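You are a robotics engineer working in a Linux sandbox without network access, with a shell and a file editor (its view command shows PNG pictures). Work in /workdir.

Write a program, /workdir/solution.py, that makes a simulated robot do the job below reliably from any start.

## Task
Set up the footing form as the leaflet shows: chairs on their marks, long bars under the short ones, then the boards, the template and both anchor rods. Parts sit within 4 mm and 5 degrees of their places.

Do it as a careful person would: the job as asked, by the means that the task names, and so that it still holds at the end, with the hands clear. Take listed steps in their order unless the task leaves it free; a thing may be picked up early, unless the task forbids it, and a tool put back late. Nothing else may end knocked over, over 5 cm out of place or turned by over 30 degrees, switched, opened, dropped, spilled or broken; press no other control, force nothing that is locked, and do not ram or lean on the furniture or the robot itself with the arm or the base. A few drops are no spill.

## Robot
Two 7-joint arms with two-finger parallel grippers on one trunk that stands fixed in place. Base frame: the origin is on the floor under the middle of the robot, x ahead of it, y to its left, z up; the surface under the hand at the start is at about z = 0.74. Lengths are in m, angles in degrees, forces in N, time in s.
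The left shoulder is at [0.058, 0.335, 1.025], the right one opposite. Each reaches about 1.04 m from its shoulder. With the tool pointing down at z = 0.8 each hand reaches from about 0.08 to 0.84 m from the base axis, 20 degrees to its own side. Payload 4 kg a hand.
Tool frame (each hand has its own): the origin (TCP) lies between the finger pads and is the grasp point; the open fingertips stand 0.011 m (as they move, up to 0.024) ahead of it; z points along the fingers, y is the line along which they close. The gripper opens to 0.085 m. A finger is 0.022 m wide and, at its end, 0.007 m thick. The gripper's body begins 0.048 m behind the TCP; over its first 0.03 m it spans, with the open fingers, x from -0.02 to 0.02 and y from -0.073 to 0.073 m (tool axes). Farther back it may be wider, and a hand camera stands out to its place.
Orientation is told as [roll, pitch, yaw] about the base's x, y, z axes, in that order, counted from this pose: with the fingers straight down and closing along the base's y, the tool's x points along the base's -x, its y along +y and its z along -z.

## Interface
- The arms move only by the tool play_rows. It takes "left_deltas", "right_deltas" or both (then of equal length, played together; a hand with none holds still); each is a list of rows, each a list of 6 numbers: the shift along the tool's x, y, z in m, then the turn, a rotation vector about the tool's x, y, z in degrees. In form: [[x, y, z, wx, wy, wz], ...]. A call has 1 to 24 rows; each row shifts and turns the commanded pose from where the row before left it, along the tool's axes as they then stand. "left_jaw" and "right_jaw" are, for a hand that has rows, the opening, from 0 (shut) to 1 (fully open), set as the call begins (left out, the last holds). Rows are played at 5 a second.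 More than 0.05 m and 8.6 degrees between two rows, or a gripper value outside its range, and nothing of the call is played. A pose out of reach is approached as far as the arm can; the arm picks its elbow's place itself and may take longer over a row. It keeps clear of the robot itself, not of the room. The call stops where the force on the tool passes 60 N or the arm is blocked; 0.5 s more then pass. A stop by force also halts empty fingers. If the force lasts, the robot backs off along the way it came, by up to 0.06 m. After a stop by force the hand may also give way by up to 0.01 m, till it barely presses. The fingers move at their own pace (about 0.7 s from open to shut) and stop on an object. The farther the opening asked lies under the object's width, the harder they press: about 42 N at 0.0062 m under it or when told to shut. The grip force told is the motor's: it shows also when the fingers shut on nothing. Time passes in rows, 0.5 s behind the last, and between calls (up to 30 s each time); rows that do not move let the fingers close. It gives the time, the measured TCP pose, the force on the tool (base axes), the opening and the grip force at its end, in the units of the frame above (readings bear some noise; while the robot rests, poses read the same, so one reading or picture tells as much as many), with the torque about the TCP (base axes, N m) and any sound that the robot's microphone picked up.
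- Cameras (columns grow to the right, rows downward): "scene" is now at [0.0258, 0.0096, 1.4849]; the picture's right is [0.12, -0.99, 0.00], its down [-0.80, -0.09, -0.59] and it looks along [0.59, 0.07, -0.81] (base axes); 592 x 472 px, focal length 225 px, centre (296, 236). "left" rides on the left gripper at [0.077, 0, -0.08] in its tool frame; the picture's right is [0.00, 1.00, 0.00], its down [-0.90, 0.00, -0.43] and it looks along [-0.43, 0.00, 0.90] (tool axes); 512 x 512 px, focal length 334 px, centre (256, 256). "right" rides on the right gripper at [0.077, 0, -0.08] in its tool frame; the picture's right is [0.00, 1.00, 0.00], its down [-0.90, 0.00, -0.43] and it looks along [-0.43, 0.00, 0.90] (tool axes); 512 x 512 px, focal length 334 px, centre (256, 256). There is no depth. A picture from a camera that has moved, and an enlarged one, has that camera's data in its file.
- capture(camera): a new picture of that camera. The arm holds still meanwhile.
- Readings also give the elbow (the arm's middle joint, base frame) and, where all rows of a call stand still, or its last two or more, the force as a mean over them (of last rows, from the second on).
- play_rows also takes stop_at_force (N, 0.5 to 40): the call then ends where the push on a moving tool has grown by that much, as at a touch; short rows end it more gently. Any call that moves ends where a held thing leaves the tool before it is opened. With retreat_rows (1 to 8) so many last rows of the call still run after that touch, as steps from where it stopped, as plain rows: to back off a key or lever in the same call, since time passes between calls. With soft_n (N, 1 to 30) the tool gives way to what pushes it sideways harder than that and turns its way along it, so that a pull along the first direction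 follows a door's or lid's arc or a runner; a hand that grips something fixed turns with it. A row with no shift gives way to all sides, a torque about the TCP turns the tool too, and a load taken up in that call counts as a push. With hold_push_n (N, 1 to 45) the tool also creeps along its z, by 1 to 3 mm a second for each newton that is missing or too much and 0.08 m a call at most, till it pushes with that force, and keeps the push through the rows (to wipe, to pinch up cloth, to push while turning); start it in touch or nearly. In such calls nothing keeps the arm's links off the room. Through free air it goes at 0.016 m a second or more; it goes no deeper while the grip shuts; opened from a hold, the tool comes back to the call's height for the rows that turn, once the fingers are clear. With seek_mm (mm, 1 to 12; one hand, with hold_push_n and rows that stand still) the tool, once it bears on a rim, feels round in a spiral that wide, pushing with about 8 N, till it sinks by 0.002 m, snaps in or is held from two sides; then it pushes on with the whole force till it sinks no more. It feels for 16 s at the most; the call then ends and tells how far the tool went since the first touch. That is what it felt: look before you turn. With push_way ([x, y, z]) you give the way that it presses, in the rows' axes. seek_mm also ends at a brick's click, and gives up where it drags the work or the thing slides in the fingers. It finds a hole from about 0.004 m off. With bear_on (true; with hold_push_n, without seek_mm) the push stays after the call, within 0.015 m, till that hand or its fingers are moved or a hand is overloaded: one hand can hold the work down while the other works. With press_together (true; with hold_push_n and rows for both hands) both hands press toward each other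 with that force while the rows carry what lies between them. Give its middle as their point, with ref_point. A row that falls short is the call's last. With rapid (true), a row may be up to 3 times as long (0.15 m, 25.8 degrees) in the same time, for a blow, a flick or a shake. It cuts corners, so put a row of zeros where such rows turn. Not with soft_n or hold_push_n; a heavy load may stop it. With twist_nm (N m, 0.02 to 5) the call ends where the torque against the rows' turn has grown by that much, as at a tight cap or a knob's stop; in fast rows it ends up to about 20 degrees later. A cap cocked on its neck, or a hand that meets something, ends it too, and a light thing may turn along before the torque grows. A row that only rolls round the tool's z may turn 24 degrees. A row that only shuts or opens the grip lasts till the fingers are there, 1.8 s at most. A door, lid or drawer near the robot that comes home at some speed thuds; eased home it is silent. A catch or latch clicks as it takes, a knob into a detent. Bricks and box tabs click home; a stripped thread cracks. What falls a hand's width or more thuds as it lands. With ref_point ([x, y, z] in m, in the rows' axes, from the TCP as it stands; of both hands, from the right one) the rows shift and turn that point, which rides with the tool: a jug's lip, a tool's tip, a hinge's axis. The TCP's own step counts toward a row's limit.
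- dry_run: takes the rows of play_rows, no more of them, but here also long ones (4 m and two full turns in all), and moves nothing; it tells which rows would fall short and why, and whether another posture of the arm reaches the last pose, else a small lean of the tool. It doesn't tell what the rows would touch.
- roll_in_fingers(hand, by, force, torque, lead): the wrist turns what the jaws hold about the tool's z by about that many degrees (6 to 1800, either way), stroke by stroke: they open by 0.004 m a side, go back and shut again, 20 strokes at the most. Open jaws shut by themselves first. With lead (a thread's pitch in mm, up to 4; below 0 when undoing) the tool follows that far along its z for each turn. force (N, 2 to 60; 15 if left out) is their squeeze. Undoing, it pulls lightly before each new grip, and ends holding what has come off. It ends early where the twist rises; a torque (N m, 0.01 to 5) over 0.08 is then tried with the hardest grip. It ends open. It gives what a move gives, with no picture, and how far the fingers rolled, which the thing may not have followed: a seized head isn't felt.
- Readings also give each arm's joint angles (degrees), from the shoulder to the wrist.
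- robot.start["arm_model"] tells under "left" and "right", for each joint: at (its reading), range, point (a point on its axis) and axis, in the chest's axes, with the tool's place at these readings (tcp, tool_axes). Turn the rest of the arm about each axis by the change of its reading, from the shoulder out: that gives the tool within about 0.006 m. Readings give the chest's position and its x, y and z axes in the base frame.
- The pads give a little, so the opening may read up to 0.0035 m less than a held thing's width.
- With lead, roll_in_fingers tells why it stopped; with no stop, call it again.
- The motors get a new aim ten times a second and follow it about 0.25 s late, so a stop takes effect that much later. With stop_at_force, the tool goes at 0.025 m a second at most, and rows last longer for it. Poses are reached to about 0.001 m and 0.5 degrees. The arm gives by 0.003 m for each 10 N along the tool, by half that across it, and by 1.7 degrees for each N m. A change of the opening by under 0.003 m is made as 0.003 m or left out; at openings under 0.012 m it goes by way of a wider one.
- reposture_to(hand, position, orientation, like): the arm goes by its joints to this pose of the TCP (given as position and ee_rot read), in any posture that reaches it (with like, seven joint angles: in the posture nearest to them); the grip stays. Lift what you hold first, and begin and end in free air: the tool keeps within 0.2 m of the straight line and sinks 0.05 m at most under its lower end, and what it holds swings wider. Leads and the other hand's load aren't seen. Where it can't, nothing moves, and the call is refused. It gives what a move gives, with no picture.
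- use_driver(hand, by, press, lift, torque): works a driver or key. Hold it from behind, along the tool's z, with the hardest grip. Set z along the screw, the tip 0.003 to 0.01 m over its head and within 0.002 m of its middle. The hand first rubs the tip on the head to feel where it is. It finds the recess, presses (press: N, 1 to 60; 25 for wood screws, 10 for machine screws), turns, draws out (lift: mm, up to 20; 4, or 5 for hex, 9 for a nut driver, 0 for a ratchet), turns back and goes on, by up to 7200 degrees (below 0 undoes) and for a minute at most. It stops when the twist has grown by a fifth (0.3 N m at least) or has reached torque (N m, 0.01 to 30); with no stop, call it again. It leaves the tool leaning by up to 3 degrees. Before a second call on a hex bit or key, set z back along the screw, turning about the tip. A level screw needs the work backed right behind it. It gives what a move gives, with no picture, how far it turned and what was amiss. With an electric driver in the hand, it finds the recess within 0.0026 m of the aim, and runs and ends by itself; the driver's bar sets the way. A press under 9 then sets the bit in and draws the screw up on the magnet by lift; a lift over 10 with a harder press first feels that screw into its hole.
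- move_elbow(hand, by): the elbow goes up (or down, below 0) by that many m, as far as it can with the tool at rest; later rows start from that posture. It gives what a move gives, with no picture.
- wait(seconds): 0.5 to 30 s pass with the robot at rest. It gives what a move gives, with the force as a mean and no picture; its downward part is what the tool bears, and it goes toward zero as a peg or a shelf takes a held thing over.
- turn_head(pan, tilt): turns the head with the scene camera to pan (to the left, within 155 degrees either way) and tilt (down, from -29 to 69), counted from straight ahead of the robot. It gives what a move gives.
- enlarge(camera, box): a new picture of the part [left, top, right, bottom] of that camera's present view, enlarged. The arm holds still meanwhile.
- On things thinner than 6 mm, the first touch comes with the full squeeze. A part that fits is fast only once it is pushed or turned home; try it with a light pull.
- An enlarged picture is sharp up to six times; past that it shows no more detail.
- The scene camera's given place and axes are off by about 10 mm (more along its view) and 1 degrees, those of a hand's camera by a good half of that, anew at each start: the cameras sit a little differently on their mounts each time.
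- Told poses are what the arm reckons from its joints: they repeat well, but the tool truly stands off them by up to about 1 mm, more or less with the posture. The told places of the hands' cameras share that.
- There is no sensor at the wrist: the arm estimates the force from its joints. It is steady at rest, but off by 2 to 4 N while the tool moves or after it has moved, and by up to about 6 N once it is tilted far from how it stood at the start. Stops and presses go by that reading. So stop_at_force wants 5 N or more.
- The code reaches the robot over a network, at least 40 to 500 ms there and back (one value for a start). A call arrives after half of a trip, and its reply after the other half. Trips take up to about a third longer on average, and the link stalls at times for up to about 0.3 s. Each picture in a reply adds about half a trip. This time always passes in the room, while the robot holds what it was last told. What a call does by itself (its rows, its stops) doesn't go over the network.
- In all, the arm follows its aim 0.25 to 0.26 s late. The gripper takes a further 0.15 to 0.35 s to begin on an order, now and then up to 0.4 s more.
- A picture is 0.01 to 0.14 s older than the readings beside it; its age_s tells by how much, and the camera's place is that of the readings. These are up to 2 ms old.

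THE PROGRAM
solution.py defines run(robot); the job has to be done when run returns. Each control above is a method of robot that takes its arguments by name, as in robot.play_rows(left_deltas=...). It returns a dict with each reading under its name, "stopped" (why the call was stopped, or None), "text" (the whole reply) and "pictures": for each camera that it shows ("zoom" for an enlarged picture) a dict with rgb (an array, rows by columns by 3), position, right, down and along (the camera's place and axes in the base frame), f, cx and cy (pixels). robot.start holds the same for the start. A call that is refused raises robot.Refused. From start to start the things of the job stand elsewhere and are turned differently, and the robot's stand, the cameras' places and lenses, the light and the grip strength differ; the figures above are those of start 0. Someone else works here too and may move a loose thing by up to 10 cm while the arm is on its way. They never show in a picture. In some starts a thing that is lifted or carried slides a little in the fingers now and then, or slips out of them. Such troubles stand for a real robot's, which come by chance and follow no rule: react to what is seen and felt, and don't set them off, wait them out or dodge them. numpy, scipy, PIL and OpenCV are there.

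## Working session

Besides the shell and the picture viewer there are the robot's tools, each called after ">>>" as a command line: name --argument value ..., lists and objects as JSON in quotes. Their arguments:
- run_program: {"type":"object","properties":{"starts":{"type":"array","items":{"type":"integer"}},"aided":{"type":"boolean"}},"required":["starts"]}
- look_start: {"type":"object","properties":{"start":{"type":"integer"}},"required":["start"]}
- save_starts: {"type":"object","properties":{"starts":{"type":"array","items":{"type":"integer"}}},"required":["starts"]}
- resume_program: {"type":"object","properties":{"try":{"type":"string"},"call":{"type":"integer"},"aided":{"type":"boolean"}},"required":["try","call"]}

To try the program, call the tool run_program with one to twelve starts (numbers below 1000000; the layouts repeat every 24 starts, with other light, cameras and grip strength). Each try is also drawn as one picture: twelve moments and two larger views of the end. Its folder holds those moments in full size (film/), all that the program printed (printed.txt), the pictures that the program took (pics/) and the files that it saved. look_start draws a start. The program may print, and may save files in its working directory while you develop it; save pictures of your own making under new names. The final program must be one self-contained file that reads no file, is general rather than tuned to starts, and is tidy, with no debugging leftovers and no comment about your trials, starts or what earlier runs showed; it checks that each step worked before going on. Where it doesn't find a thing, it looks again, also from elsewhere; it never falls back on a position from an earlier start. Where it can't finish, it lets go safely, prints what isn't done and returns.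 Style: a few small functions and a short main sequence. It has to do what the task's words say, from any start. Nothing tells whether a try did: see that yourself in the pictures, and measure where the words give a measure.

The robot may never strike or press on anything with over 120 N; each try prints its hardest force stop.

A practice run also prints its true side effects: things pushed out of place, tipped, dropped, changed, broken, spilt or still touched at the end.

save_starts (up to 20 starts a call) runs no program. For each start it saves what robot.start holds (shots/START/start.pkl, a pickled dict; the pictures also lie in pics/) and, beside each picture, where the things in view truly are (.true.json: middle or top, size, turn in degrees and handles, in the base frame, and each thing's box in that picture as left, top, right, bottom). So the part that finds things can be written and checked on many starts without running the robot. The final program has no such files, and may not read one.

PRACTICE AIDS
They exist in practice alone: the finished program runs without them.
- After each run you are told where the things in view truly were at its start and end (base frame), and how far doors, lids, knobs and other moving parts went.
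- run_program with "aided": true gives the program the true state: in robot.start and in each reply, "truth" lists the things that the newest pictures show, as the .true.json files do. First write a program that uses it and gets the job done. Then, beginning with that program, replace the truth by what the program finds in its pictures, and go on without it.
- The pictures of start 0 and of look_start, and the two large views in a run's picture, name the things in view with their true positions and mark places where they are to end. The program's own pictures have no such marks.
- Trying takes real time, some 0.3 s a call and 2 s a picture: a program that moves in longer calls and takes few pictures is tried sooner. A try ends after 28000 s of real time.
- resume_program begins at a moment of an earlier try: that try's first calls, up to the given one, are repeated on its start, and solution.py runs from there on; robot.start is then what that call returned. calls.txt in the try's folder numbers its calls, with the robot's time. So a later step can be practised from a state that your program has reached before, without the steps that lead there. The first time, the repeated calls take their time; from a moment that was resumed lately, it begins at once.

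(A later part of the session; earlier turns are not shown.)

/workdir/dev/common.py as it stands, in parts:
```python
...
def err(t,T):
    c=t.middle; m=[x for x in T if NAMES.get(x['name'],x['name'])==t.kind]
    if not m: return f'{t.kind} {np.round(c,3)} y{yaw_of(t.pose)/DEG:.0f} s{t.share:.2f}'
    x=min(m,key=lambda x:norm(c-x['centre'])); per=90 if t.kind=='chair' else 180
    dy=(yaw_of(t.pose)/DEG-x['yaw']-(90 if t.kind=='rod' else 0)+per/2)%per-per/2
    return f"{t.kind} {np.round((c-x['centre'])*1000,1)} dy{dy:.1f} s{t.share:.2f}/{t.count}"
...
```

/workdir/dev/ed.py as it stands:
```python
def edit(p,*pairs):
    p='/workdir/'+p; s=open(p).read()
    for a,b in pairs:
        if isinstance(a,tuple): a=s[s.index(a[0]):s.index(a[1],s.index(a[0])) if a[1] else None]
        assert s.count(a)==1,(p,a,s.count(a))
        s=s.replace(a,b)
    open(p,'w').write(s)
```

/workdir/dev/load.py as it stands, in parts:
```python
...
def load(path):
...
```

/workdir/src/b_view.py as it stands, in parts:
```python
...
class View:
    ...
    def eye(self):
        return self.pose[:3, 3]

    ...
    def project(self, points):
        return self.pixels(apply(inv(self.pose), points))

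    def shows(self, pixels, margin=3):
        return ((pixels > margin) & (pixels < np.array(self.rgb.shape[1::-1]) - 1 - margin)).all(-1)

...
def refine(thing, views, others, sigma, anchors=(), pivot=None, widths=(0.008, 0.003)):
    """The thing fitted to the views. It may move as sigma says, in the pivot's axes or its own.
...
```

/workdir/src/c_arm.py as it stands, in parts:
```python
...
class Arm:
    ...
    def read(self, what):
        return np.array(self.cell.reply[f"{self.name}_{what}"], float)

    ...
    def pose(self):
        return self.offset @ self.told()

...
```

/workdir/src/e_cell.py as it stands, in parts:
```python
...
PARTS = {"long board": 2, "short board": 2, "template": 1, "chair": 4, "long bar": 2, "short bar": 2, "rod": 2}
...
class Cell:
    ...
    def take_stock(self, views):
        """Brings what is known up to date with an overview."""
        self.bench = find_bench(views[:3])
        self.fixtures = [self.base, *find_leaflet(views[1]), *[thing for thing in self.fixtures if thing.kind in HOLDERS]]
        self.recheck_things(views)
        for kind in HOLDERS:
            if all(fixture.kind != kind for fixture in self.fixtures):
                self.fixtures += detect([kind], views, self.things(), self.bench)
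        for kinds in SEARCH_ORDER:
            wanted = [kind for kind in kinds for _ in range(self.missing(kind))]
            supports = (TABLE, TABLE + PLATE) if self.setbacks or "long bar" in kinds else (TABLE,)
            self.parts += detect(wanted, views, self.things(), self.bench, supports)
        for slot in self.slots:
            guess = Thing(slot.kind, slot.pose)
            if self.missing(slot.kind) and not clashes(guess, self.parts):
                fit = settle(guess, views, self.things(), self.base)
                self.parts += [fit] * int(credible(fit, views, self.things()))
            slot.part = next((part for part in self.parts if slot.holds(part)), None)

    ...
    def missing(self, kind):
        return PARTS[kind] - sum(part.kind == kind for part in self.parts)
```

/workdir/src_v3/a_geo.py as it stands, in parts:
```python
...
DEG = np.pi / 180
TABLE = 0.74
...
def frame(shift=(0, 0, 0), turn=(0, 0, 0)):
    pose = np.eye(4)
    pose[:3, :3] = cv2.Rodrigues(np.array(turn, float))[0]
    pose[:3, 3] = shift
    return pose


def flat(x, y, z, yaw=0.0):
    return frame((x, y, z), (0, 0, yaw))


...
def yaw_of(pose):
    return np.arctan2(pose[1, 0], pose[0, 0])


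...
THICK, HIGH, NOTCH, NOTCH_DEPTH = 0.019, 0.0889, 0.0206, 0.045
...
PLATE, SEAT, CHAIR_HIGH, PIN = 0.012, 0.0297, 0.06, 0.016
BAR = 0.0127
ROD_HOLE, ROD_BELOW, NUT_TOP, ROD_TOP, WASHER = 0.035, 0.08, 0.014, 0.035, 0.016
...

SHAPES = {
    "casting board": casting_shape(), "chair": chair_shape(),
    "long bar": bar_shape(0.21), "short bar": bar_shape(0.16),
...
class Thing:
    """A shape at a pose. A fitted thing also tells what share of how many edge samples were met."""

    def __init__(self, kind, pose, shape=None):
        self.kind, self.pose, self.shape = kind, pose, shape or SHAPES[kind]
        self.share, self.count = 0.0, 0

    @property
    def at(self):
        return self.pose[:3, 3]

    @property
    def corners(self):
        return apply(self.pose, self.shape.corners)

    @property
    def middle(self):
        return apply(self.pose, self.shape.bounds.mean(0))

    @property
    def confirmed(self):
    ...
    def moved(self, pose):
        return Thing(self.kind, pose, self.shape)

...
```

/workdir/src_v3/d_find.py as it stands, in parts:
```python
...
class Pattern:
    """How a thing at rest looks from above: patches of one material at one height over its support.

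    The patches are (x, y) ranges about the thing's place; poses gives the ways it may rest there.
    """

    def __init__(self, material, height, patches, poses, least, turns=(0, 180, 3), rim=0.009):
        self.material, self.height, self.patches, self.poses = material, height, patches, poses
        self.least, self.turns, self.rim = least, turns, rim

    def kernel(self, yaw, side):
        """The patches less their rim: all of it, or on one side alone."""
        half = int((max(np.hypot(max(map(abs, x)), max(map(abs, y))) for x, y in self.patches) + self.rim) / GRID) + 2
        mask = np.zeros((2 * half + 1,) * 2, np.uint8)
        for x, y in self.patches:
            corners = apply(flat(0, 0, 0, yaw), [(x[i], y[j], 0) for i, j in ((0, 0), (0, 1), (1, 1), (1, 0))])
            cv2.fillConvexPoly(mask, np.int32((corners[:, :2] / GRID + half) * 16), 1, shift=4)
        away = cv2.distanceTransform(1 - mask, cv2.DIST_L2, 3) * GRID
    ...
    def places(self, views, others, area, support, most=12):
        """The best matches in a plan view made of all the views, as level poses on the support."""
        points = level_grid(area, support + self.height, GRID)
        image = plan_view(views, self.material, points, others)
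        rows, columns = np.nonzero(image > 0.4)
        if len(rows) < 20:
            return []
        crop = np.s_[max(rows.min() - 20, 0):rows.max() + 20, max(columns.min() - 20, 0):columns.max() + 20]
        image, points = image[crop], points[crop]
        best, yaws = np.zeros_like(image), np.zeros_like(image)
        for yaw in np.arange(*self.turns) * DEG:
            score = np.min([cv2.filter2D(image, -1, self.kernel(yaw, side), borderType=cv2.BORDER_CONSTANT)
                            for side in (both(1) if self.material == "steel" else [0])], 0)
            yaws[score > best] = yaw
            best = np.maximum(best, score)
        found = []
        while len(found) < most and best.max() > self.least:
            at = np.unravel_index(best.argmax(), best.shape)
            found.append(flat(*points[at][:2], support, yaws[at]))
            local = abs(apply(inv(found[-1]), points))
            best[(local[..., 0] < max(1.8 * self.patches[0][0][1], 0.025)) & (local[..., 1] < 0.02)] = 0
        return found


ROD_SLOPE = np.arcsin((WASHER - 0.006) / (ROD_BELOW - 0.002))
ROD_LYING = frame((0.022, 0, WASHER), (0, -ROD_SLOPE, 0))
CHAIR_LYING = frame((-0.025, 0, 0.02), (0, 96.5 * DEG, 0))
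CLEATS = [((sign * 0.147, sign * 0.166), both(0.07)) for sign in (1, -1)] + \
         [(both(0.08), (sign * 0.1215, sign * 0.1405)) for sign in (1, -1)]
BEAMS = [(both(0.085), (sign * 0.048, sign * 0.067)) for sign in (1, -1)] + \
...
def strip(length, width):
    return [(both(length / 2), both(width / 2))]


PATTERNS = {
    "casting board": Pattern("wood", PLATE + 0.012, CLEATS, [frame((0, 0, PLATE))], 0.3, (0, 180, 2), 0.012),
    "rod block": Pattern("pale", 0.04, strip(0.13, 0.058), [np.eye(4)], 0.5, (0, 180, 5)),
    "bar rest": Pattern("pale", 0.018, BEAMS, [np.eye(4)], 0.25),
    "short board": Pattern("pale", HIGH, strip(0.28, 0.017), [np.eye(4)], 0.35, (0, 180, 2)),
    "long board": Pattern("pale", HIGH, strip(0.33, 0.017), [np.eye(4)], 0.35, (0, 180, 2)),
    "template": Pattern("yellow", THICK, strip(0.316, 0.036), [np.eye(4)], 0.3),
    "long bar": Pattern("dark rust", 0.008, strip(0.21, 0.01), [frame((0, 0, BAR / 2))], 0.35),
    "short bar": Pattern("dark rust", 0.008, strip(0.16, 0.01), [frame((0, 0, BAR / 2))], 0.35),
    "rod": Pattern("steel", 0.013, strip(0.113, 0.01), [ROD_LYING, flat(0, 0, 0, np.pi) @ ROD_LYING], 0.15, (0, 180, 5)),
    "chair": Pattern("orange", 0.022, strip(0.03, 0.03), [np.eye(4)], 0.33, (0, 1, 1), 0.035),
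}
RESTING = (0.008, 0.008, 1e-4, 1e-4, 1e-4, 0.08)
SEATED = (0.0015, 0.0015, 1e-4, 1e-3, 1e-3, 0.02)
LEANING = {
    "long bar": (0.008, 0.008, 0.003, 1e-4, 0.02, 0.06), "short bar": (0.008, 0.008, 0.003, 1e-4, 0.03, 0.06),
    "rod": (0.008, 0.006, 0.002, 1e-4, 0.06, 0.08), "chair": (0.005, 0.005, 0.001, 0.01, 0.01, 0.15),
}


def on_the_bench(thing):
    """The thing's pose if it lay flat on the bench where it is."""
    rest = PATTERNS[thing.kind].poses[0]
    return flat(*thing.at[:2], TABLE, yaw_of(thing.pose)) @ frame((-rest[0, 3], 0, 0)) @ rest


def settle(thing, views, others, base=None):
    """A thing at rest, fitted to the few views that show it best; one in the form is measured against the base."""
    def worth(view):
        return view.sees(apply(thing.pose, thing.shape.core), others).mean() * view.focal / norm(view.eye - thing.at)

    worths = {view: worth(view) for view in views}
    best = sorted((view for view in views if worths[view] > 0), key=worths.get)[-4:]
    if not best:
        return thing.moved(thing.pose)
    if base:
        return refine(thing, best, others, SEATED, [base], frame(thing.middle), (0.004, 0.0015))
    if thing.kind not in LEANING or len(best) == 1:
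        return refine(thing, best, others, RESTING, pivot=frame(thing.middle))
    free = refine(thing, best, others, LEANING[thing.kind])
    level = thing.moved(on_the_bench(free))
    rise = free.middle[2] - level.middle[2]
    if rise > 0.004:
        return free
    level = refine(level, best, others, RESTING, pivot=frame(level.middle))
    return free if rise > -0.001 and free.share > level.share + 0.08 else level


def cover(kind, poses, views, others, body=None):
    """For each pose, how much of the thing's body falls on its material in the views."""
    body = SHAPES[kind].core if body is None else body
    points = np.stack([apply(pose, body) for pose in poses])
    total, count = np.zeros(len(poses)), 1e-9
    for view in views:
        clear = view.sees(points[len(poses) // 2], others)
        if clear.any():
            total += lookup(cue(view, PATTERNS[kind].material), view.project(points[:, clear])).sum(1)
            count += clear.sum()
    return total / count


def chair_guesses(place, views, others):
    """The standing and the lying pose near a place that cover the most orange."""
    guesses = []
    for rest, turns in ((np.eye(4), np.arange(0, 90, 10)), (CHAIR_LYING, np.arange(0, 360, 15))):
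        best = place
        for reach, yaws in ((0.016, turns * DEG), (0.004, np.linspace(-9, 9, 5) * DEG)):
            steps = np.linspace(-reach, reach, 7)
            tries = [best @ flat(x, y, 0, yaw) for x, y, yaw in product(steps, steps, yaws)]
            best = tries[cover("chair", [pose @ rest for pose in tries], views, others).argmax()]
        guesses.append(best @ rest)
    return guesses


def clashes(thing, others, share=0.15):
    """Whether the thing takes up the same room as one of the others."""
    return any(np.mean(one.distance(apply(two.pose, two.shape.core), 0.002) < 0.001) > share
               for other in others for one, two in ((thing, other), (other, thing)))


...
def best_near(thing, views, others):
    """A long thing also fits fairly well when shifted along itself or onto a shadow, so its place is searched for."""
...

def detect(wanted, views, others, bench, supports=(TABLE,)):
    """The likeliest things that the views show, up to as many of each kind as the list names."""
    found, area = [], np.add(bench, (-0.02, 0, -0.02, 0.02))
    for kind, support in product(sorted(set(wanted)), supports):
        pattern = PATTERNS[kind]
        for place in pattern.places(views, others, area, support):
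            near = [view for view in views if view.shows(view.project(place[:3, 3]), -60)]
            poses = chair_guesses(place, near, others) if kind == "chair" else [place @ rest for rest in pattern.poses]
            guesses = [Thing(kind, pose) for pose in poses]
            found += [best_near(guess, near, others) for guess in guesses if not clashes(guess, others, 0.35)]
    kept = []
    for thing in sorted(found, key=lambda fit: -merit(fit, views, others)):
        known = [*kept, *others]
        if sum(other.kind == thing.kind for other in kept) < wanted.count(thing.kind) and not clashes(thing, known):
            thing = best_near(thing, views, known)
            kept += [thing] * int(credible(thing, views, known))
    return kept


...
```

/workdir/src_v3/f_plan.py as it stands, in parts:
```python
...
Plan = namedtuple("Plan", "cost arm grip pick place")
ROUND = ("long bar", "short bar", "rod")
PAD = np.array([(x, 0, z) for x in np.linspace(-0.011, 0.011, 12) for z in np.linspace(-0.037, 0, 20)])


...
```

View /workdir/pics/t8.png

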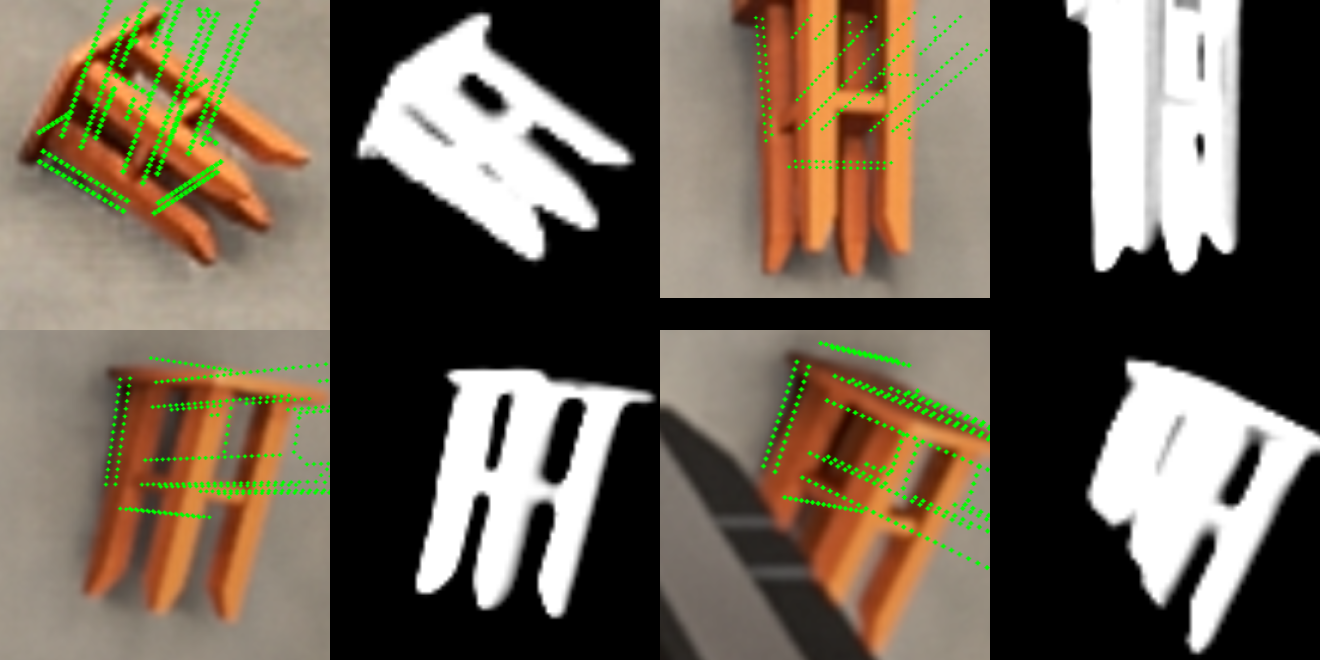

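```bash
cd /workdir; python3 - <<'E'
exec(open('dev/ed.py').read())
edit('src/a_geo.py',('''    return np.arctan2(pose[1, 0], pose[0, 0])
''','''    return np.arctan2(pose[1, 0] - pose[0, 1], pose[0, 0] + pose[1, 1])
'''),
('''    @property
    def confirmed(self):''','''    @property
    def fallen(self):
        return self.kind not in ROUND and self.pose[2, 2] < 0.7

    @property
    def confirmed(self):'''),
('''SHAPES = {
''','''ROUND = ("long bar", "short bar", "rod")
SHAPES = {
'''))
edit('src/f_plan.py',('''ROUND = ("long bar", "short bar", "rod")
''',''))
edit('src/d_find.py',
('''    The patches are (x, y) ranges about the thing's place; poses gives the ways it may rest there.
    """

    def __init__(self, material, height, patches, poses, least, turns=(0, 180, 3), rim=0.009):
        self.material, self.height, self.patches, self.poses = material, height, patches, poses
        self.least, self.turns, self.rim = least, turns, rim
''','''    The patches are (x, y) ranges about the thing's place; rest is its pose in that place.
    """

    def __init__(self, material, height, patches, least, step=3, rim=0.009, rest=np.eye(4)):
        self.material, self.height, self.patches = material, height, patches
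        self.least, self.step, self.rim, self.rest = least, step, rim, rest
'''),
('np.arange(*self.turns) * DEG','np.arange(0, 180, self.step) * DEG'),
(('ROD_SLOPE = ','CLEATS = '),'''ROD_LYING = frame((0.022, 0, WASHER), (0, -np.arcsin((WASHER - 0.006) / (ROD_BELOW - 0.002)), 0))
CHAIR_LYING = frame((-0.025, 0, 0.02), (0, 96.5 * DEG, 0))
BOARD_LYING = frame((0, HIGH / 2, THICK / 2), (np.pi / 2, 0, 0))
BAR_LYING = frame((0, 0, BAR / 2))
'''),
(('PATTERNS = {','def settle('),'''PATTERNS = {
    "casting board": Pattern("wood", PLATE + 0.012, CLEATS, 0.3, 2, 0.012),
    "rod block": Pattern("pale", 0.04, strip(0.13, 0.058), 0.5, 5),
    "bar rest": Pattern("pale", 0.018, BEAMS, 0.25),
    "short board": Pattern("pale", HIGH, strip(0.28, 0.017), 0.35, 2),
    "long board": Pattern("pale", HIGH, strip(0.33, 0.017), 0.35, 2),
    "template": Pattern("yellow", THICK, strip(0.316, 0.036), 0.3),
    "long bar": Pattern("dark rust", 0.008, strip(0.21, 0.01), 0.35, rest=BAR_LYING),
    "short bar": Pattern("dark rust", 0.008, strip(0.16, 0.01), 0.35, rest=BAR_LYING),
    "rod": Pattern("steel", 0.013, strip(0.113, 0.01), 0.15, 5, rest=ROD_LYING),
    "chair": Pattern("orange", 0.022, strip(0.03, 0.03), 0.33, 180, 0.035),
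}
FALLEN = {
    "short board": Pattern("pale", THICK, strip(0.28, HIGH), 0.35, rest=BOARD_LYING),
    "long board": Pattern("pale", THICK, strip(0.33, HIGH), 0.35, rest=BOARD_LYING),
    "chair": Pattern("orange", 0.02, strip(0.05, 0.03), 0.33, 30, 0.03, rest=CHAIR_LYING),
}
RESTING = (0.008, 0.008, 1e-4, 1e-4, 1e-4, 0.08)
SEATED = (0.0015, 0.0015, 1e-4, 1e-3, 1e-3, 0.02)
ASKEW = (0.008, 0.008, 0.005, 0.08, 0.04, 0.08)
LEANING = {
    "long bar": (0.008, 0.008, 0.003, 1e-4, 0.02, 0.06), "short bar": (0.008, 0.008, 0.003, 1e-4, 0.03, 0.06),
    "rod": (0.008, 0.006, 0.002, 1e-4, 0.06, 0.08), "chair": (0.005, 0.005, 0.001, 0.01, 0.01, 0.15),
    "template": (0.008, 0.008, 0.003, 0.03, 0.02, 0.06),
}


def patterns(kind):
    return [table[kind] for table in (PATTERNS, FALLEN) if kind in table]


def rest_of(thing):
    """The thing's pose at rest, and the heading of its place."""
    rest = patterns(thing.kind)[-thing.fallen].rest
    return rest, yaw_of(thing.pose @ inv(rest))


def on_the_bench(thing):
    """The thing if it lay flat on the bench where it is."""
    rest, yaw = rest_of(thing)
    level = thing.moved(flat(0, 0, TABLE, yaw) @ rest)
    return level.moved(frame((thing.middle - level.middle) * (1, 1, 0)) @ level.pose)


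'''),
(('    if thing.kind not in LEANING or len(best)','def cover('),'''    sigma, pivot = ASKEW if thing.fallen else LEANING.get(thing.kind), flat(*thing.middle, rest_of(thing)[1])
    if sigma is None or len(best) == 1:
        return refine(thing, best, others, RESTING, pivot=pivot)
    free = refine(thing, best, others, sigma, pivot=pivot)
    level = on_the_bench(free)
    rise = free.middle[2] - level.middle[2]
    if rise > 0.004:
        return free
    level = refine(level, best, others, RESTING, pivot=frame(level.middle))
    return free if rise > -0.001 and free.share > level.share + 0.08 else level


'''),
(('def chair_guesses(','def clashes('),'''def guesses(kind, place, rest, views, others):
    """The poses that a thing may have at a place; for a chair, the one near it that covers the most orange."""
    if kind != "chair":
        return [place @ flat(0, 0, 0, turn) @ rest for turn in (0, np.pi)[:1 + (kind == "rod" or rest is BOARD_LYING)]]
    turns = np.arange(0, 360, 15) if rest is CHAIR_LYING else np.arange(0, 90, 10)
    for reach, yaws in ((0.016, turns * DEG), (0.004, np.linspace(-9, 9, 5) * DEG)):
        steps = np.linspace(-reach, reach, 7)
        tries = [place @ flat(x, y, 0, yaw) for x, y, yaw in product(steps, steps, yaws)]
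        place = tries[cover(kind, [pose @ rest for pose in tries], views, others).argmax()]
    return [place @ rest]


'''),
(('def detect(','    kept = []'),'''def detect(wanted, views, others, bench, disturbed=False):
    """The likeliest things that the views show, up to as many of each kind as the list names.

    Once something has gone wrong, they may also have fallen over or lie on the casting board.
    """
    found, area = [], np.add(bench, (-0.02, 0, -0.02, 0.02))
    for kind in sorted(set(wanted)):
        supports = (TABLE, TABLE + PLATE)[:1 + (disturbed or kind in ("long bar", "short bar"))]
        for pattern, support in product(patterns(kind)[:1 + disturbed], supports):
            for place in pattern.places(views, others, area, support):
                near = [view for view in views if view.shows(view.project(place[:3, 3]), -60)]
                things = [Thing(kind, pose) for pose in guesses(kind, place, pattern.rest, near, others)]
                found += [best_near(thing, near, others) for thing in things if not clashes(thing, others, 0.35)]
'''))
edit('src/e_cell.py',('''            supports = (TABLE, TABLE + PLATE) if self.setbacks or "long bar" in kinds else (TABLE,)
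            self.parts += detect(wanted, views, self.things(), self.bench, supports)
''','''            self.parts += detect(wanted, views, self.things(), self.bench, self.setbacks > 0)
'''))
E
grep -n "yaw_of" src/*.py dev/common.py | cut -c1-170
cat > dev/t21.py <<'E'
exec(open('dev/load.py').read())
for p in sys.argv[1:]:
    c,vs,T=load(p); t0=time.time(); old=list(c.parts); c.take_stock(vs)
    print(p,f'{time.time()-t0:.0f}s missing',[k for k in PARTS if c.missing(k)])
    for t in c.parts:
        if not any(t is o for o in old): print('   new',err(t,T),'up',t.pose[2,:3].round(2))
E
dev/par.sh dev/t21.py runs/015_start86/data1.pkl runs/015_start82/data3.pkl runs/015_start86/data2.pkl runs/015_start82/data10.pkl
```

```text
src/a_geo.py:51:def yaw_of(pose):
src/d_find.py:181:    return rest, yaw_of(thing.pose @ inv(rest))
src/d_find.py:336:    level = flat(*first.at[:2], TABLE + PLATE, yaw_of(first.pose))
src/e_cell.py:137:        pose = flat(*(poses[0] + poses[1])[:2, 3] / 2, TABLE + PLATE, yaw_of(poses[0]))
dev/common.py:5:    if not m: return f'{t.kind} {np.round(c,3)} y{yaw_of(t.pose)/DEG:.0f} s{t.share:.2f}'
dev/common.py:7:    dy=(yaw_of(t.pose)/DEG-x['yaw']-(90 if t.kind=='rod' else 0)+per/2)%per-per/2
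Traceback (most recent call last):
  File "/workdir/dev/t21.py", line 3, in <module>
    c,vs,T=load(p); t0=time.time(); old=list(c.parts); c.take_stock(vs)
                                                       ~~~~~~~~~~~~^^^^
  File "/workdir/src/e_cell.py", line 172, in take_stock
    self.recheck_things(views)
    ~~~~~~~~~~~~~~~~~~~^^^^^^^
  File "/workdir/src/e_cell.py", line 162, in recheck_things
    fit = settle(thing, views, self.things(but=thing), self.base if thing in placed else None)
  File "/workdir/src/d_find.py", line 202, in settle
    sigma, pivot = ASKEW if thing.fallen else LEANING.get(thing.kind), flat(*thing.middle, rest_of(thing)[1])
                                                                                           ~~~~~~~^^^^^^^
  File "/workdir/src/d_find.py", line 180, in rest_of
    rest = patterns(thing.kind)[-thing.fallen].rest
                                ^^^^^^^^^^^^^
TypeError: The numpy boolean negative, the `-` operator, is not supported, use the `~` operator or the logical_not function instead.
Traceback (most recent call last):
  File "/workdir/dev/t21.py", line 3, in <module>
    c,vs,T=load(p); t0=time.time(); old=list(c.parts); c.take_stock(vs)
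                                                       ~~~~~~~~~~~~^^^^
  File "/workdir/src/e_cell.py", line 172, in take_stock
    self.recheck_things(views)
    ~~~~~~~~~~~~~~~~~~~^^^^^^^
  File "/workdir/src/e_cell.py", line 162, in recheck_things
    fit = settle(thing, views, self.things(but=thing), self.base if thing in placed else None)
  File "/workdir/src/d_find.py", line 202, in settle
    sigma, pivot = ASKEW if thing.fallen else LEANING.get(thing.kind), flat(*thing.middle, rest_of(thing)[1])
                                                                                           ~~~~~~~^^^^^^^
  File "/workdir/src/d_find.py", line 180, in rest_of
    rest = patterns(thing.kind)[-thing.fallen].rest
                                ^^^^^^^^^^^^^
TypeError: The numpy boolean negative, the `-` operator, is not supported, use the `~` operator or the logical_not function instead.
```

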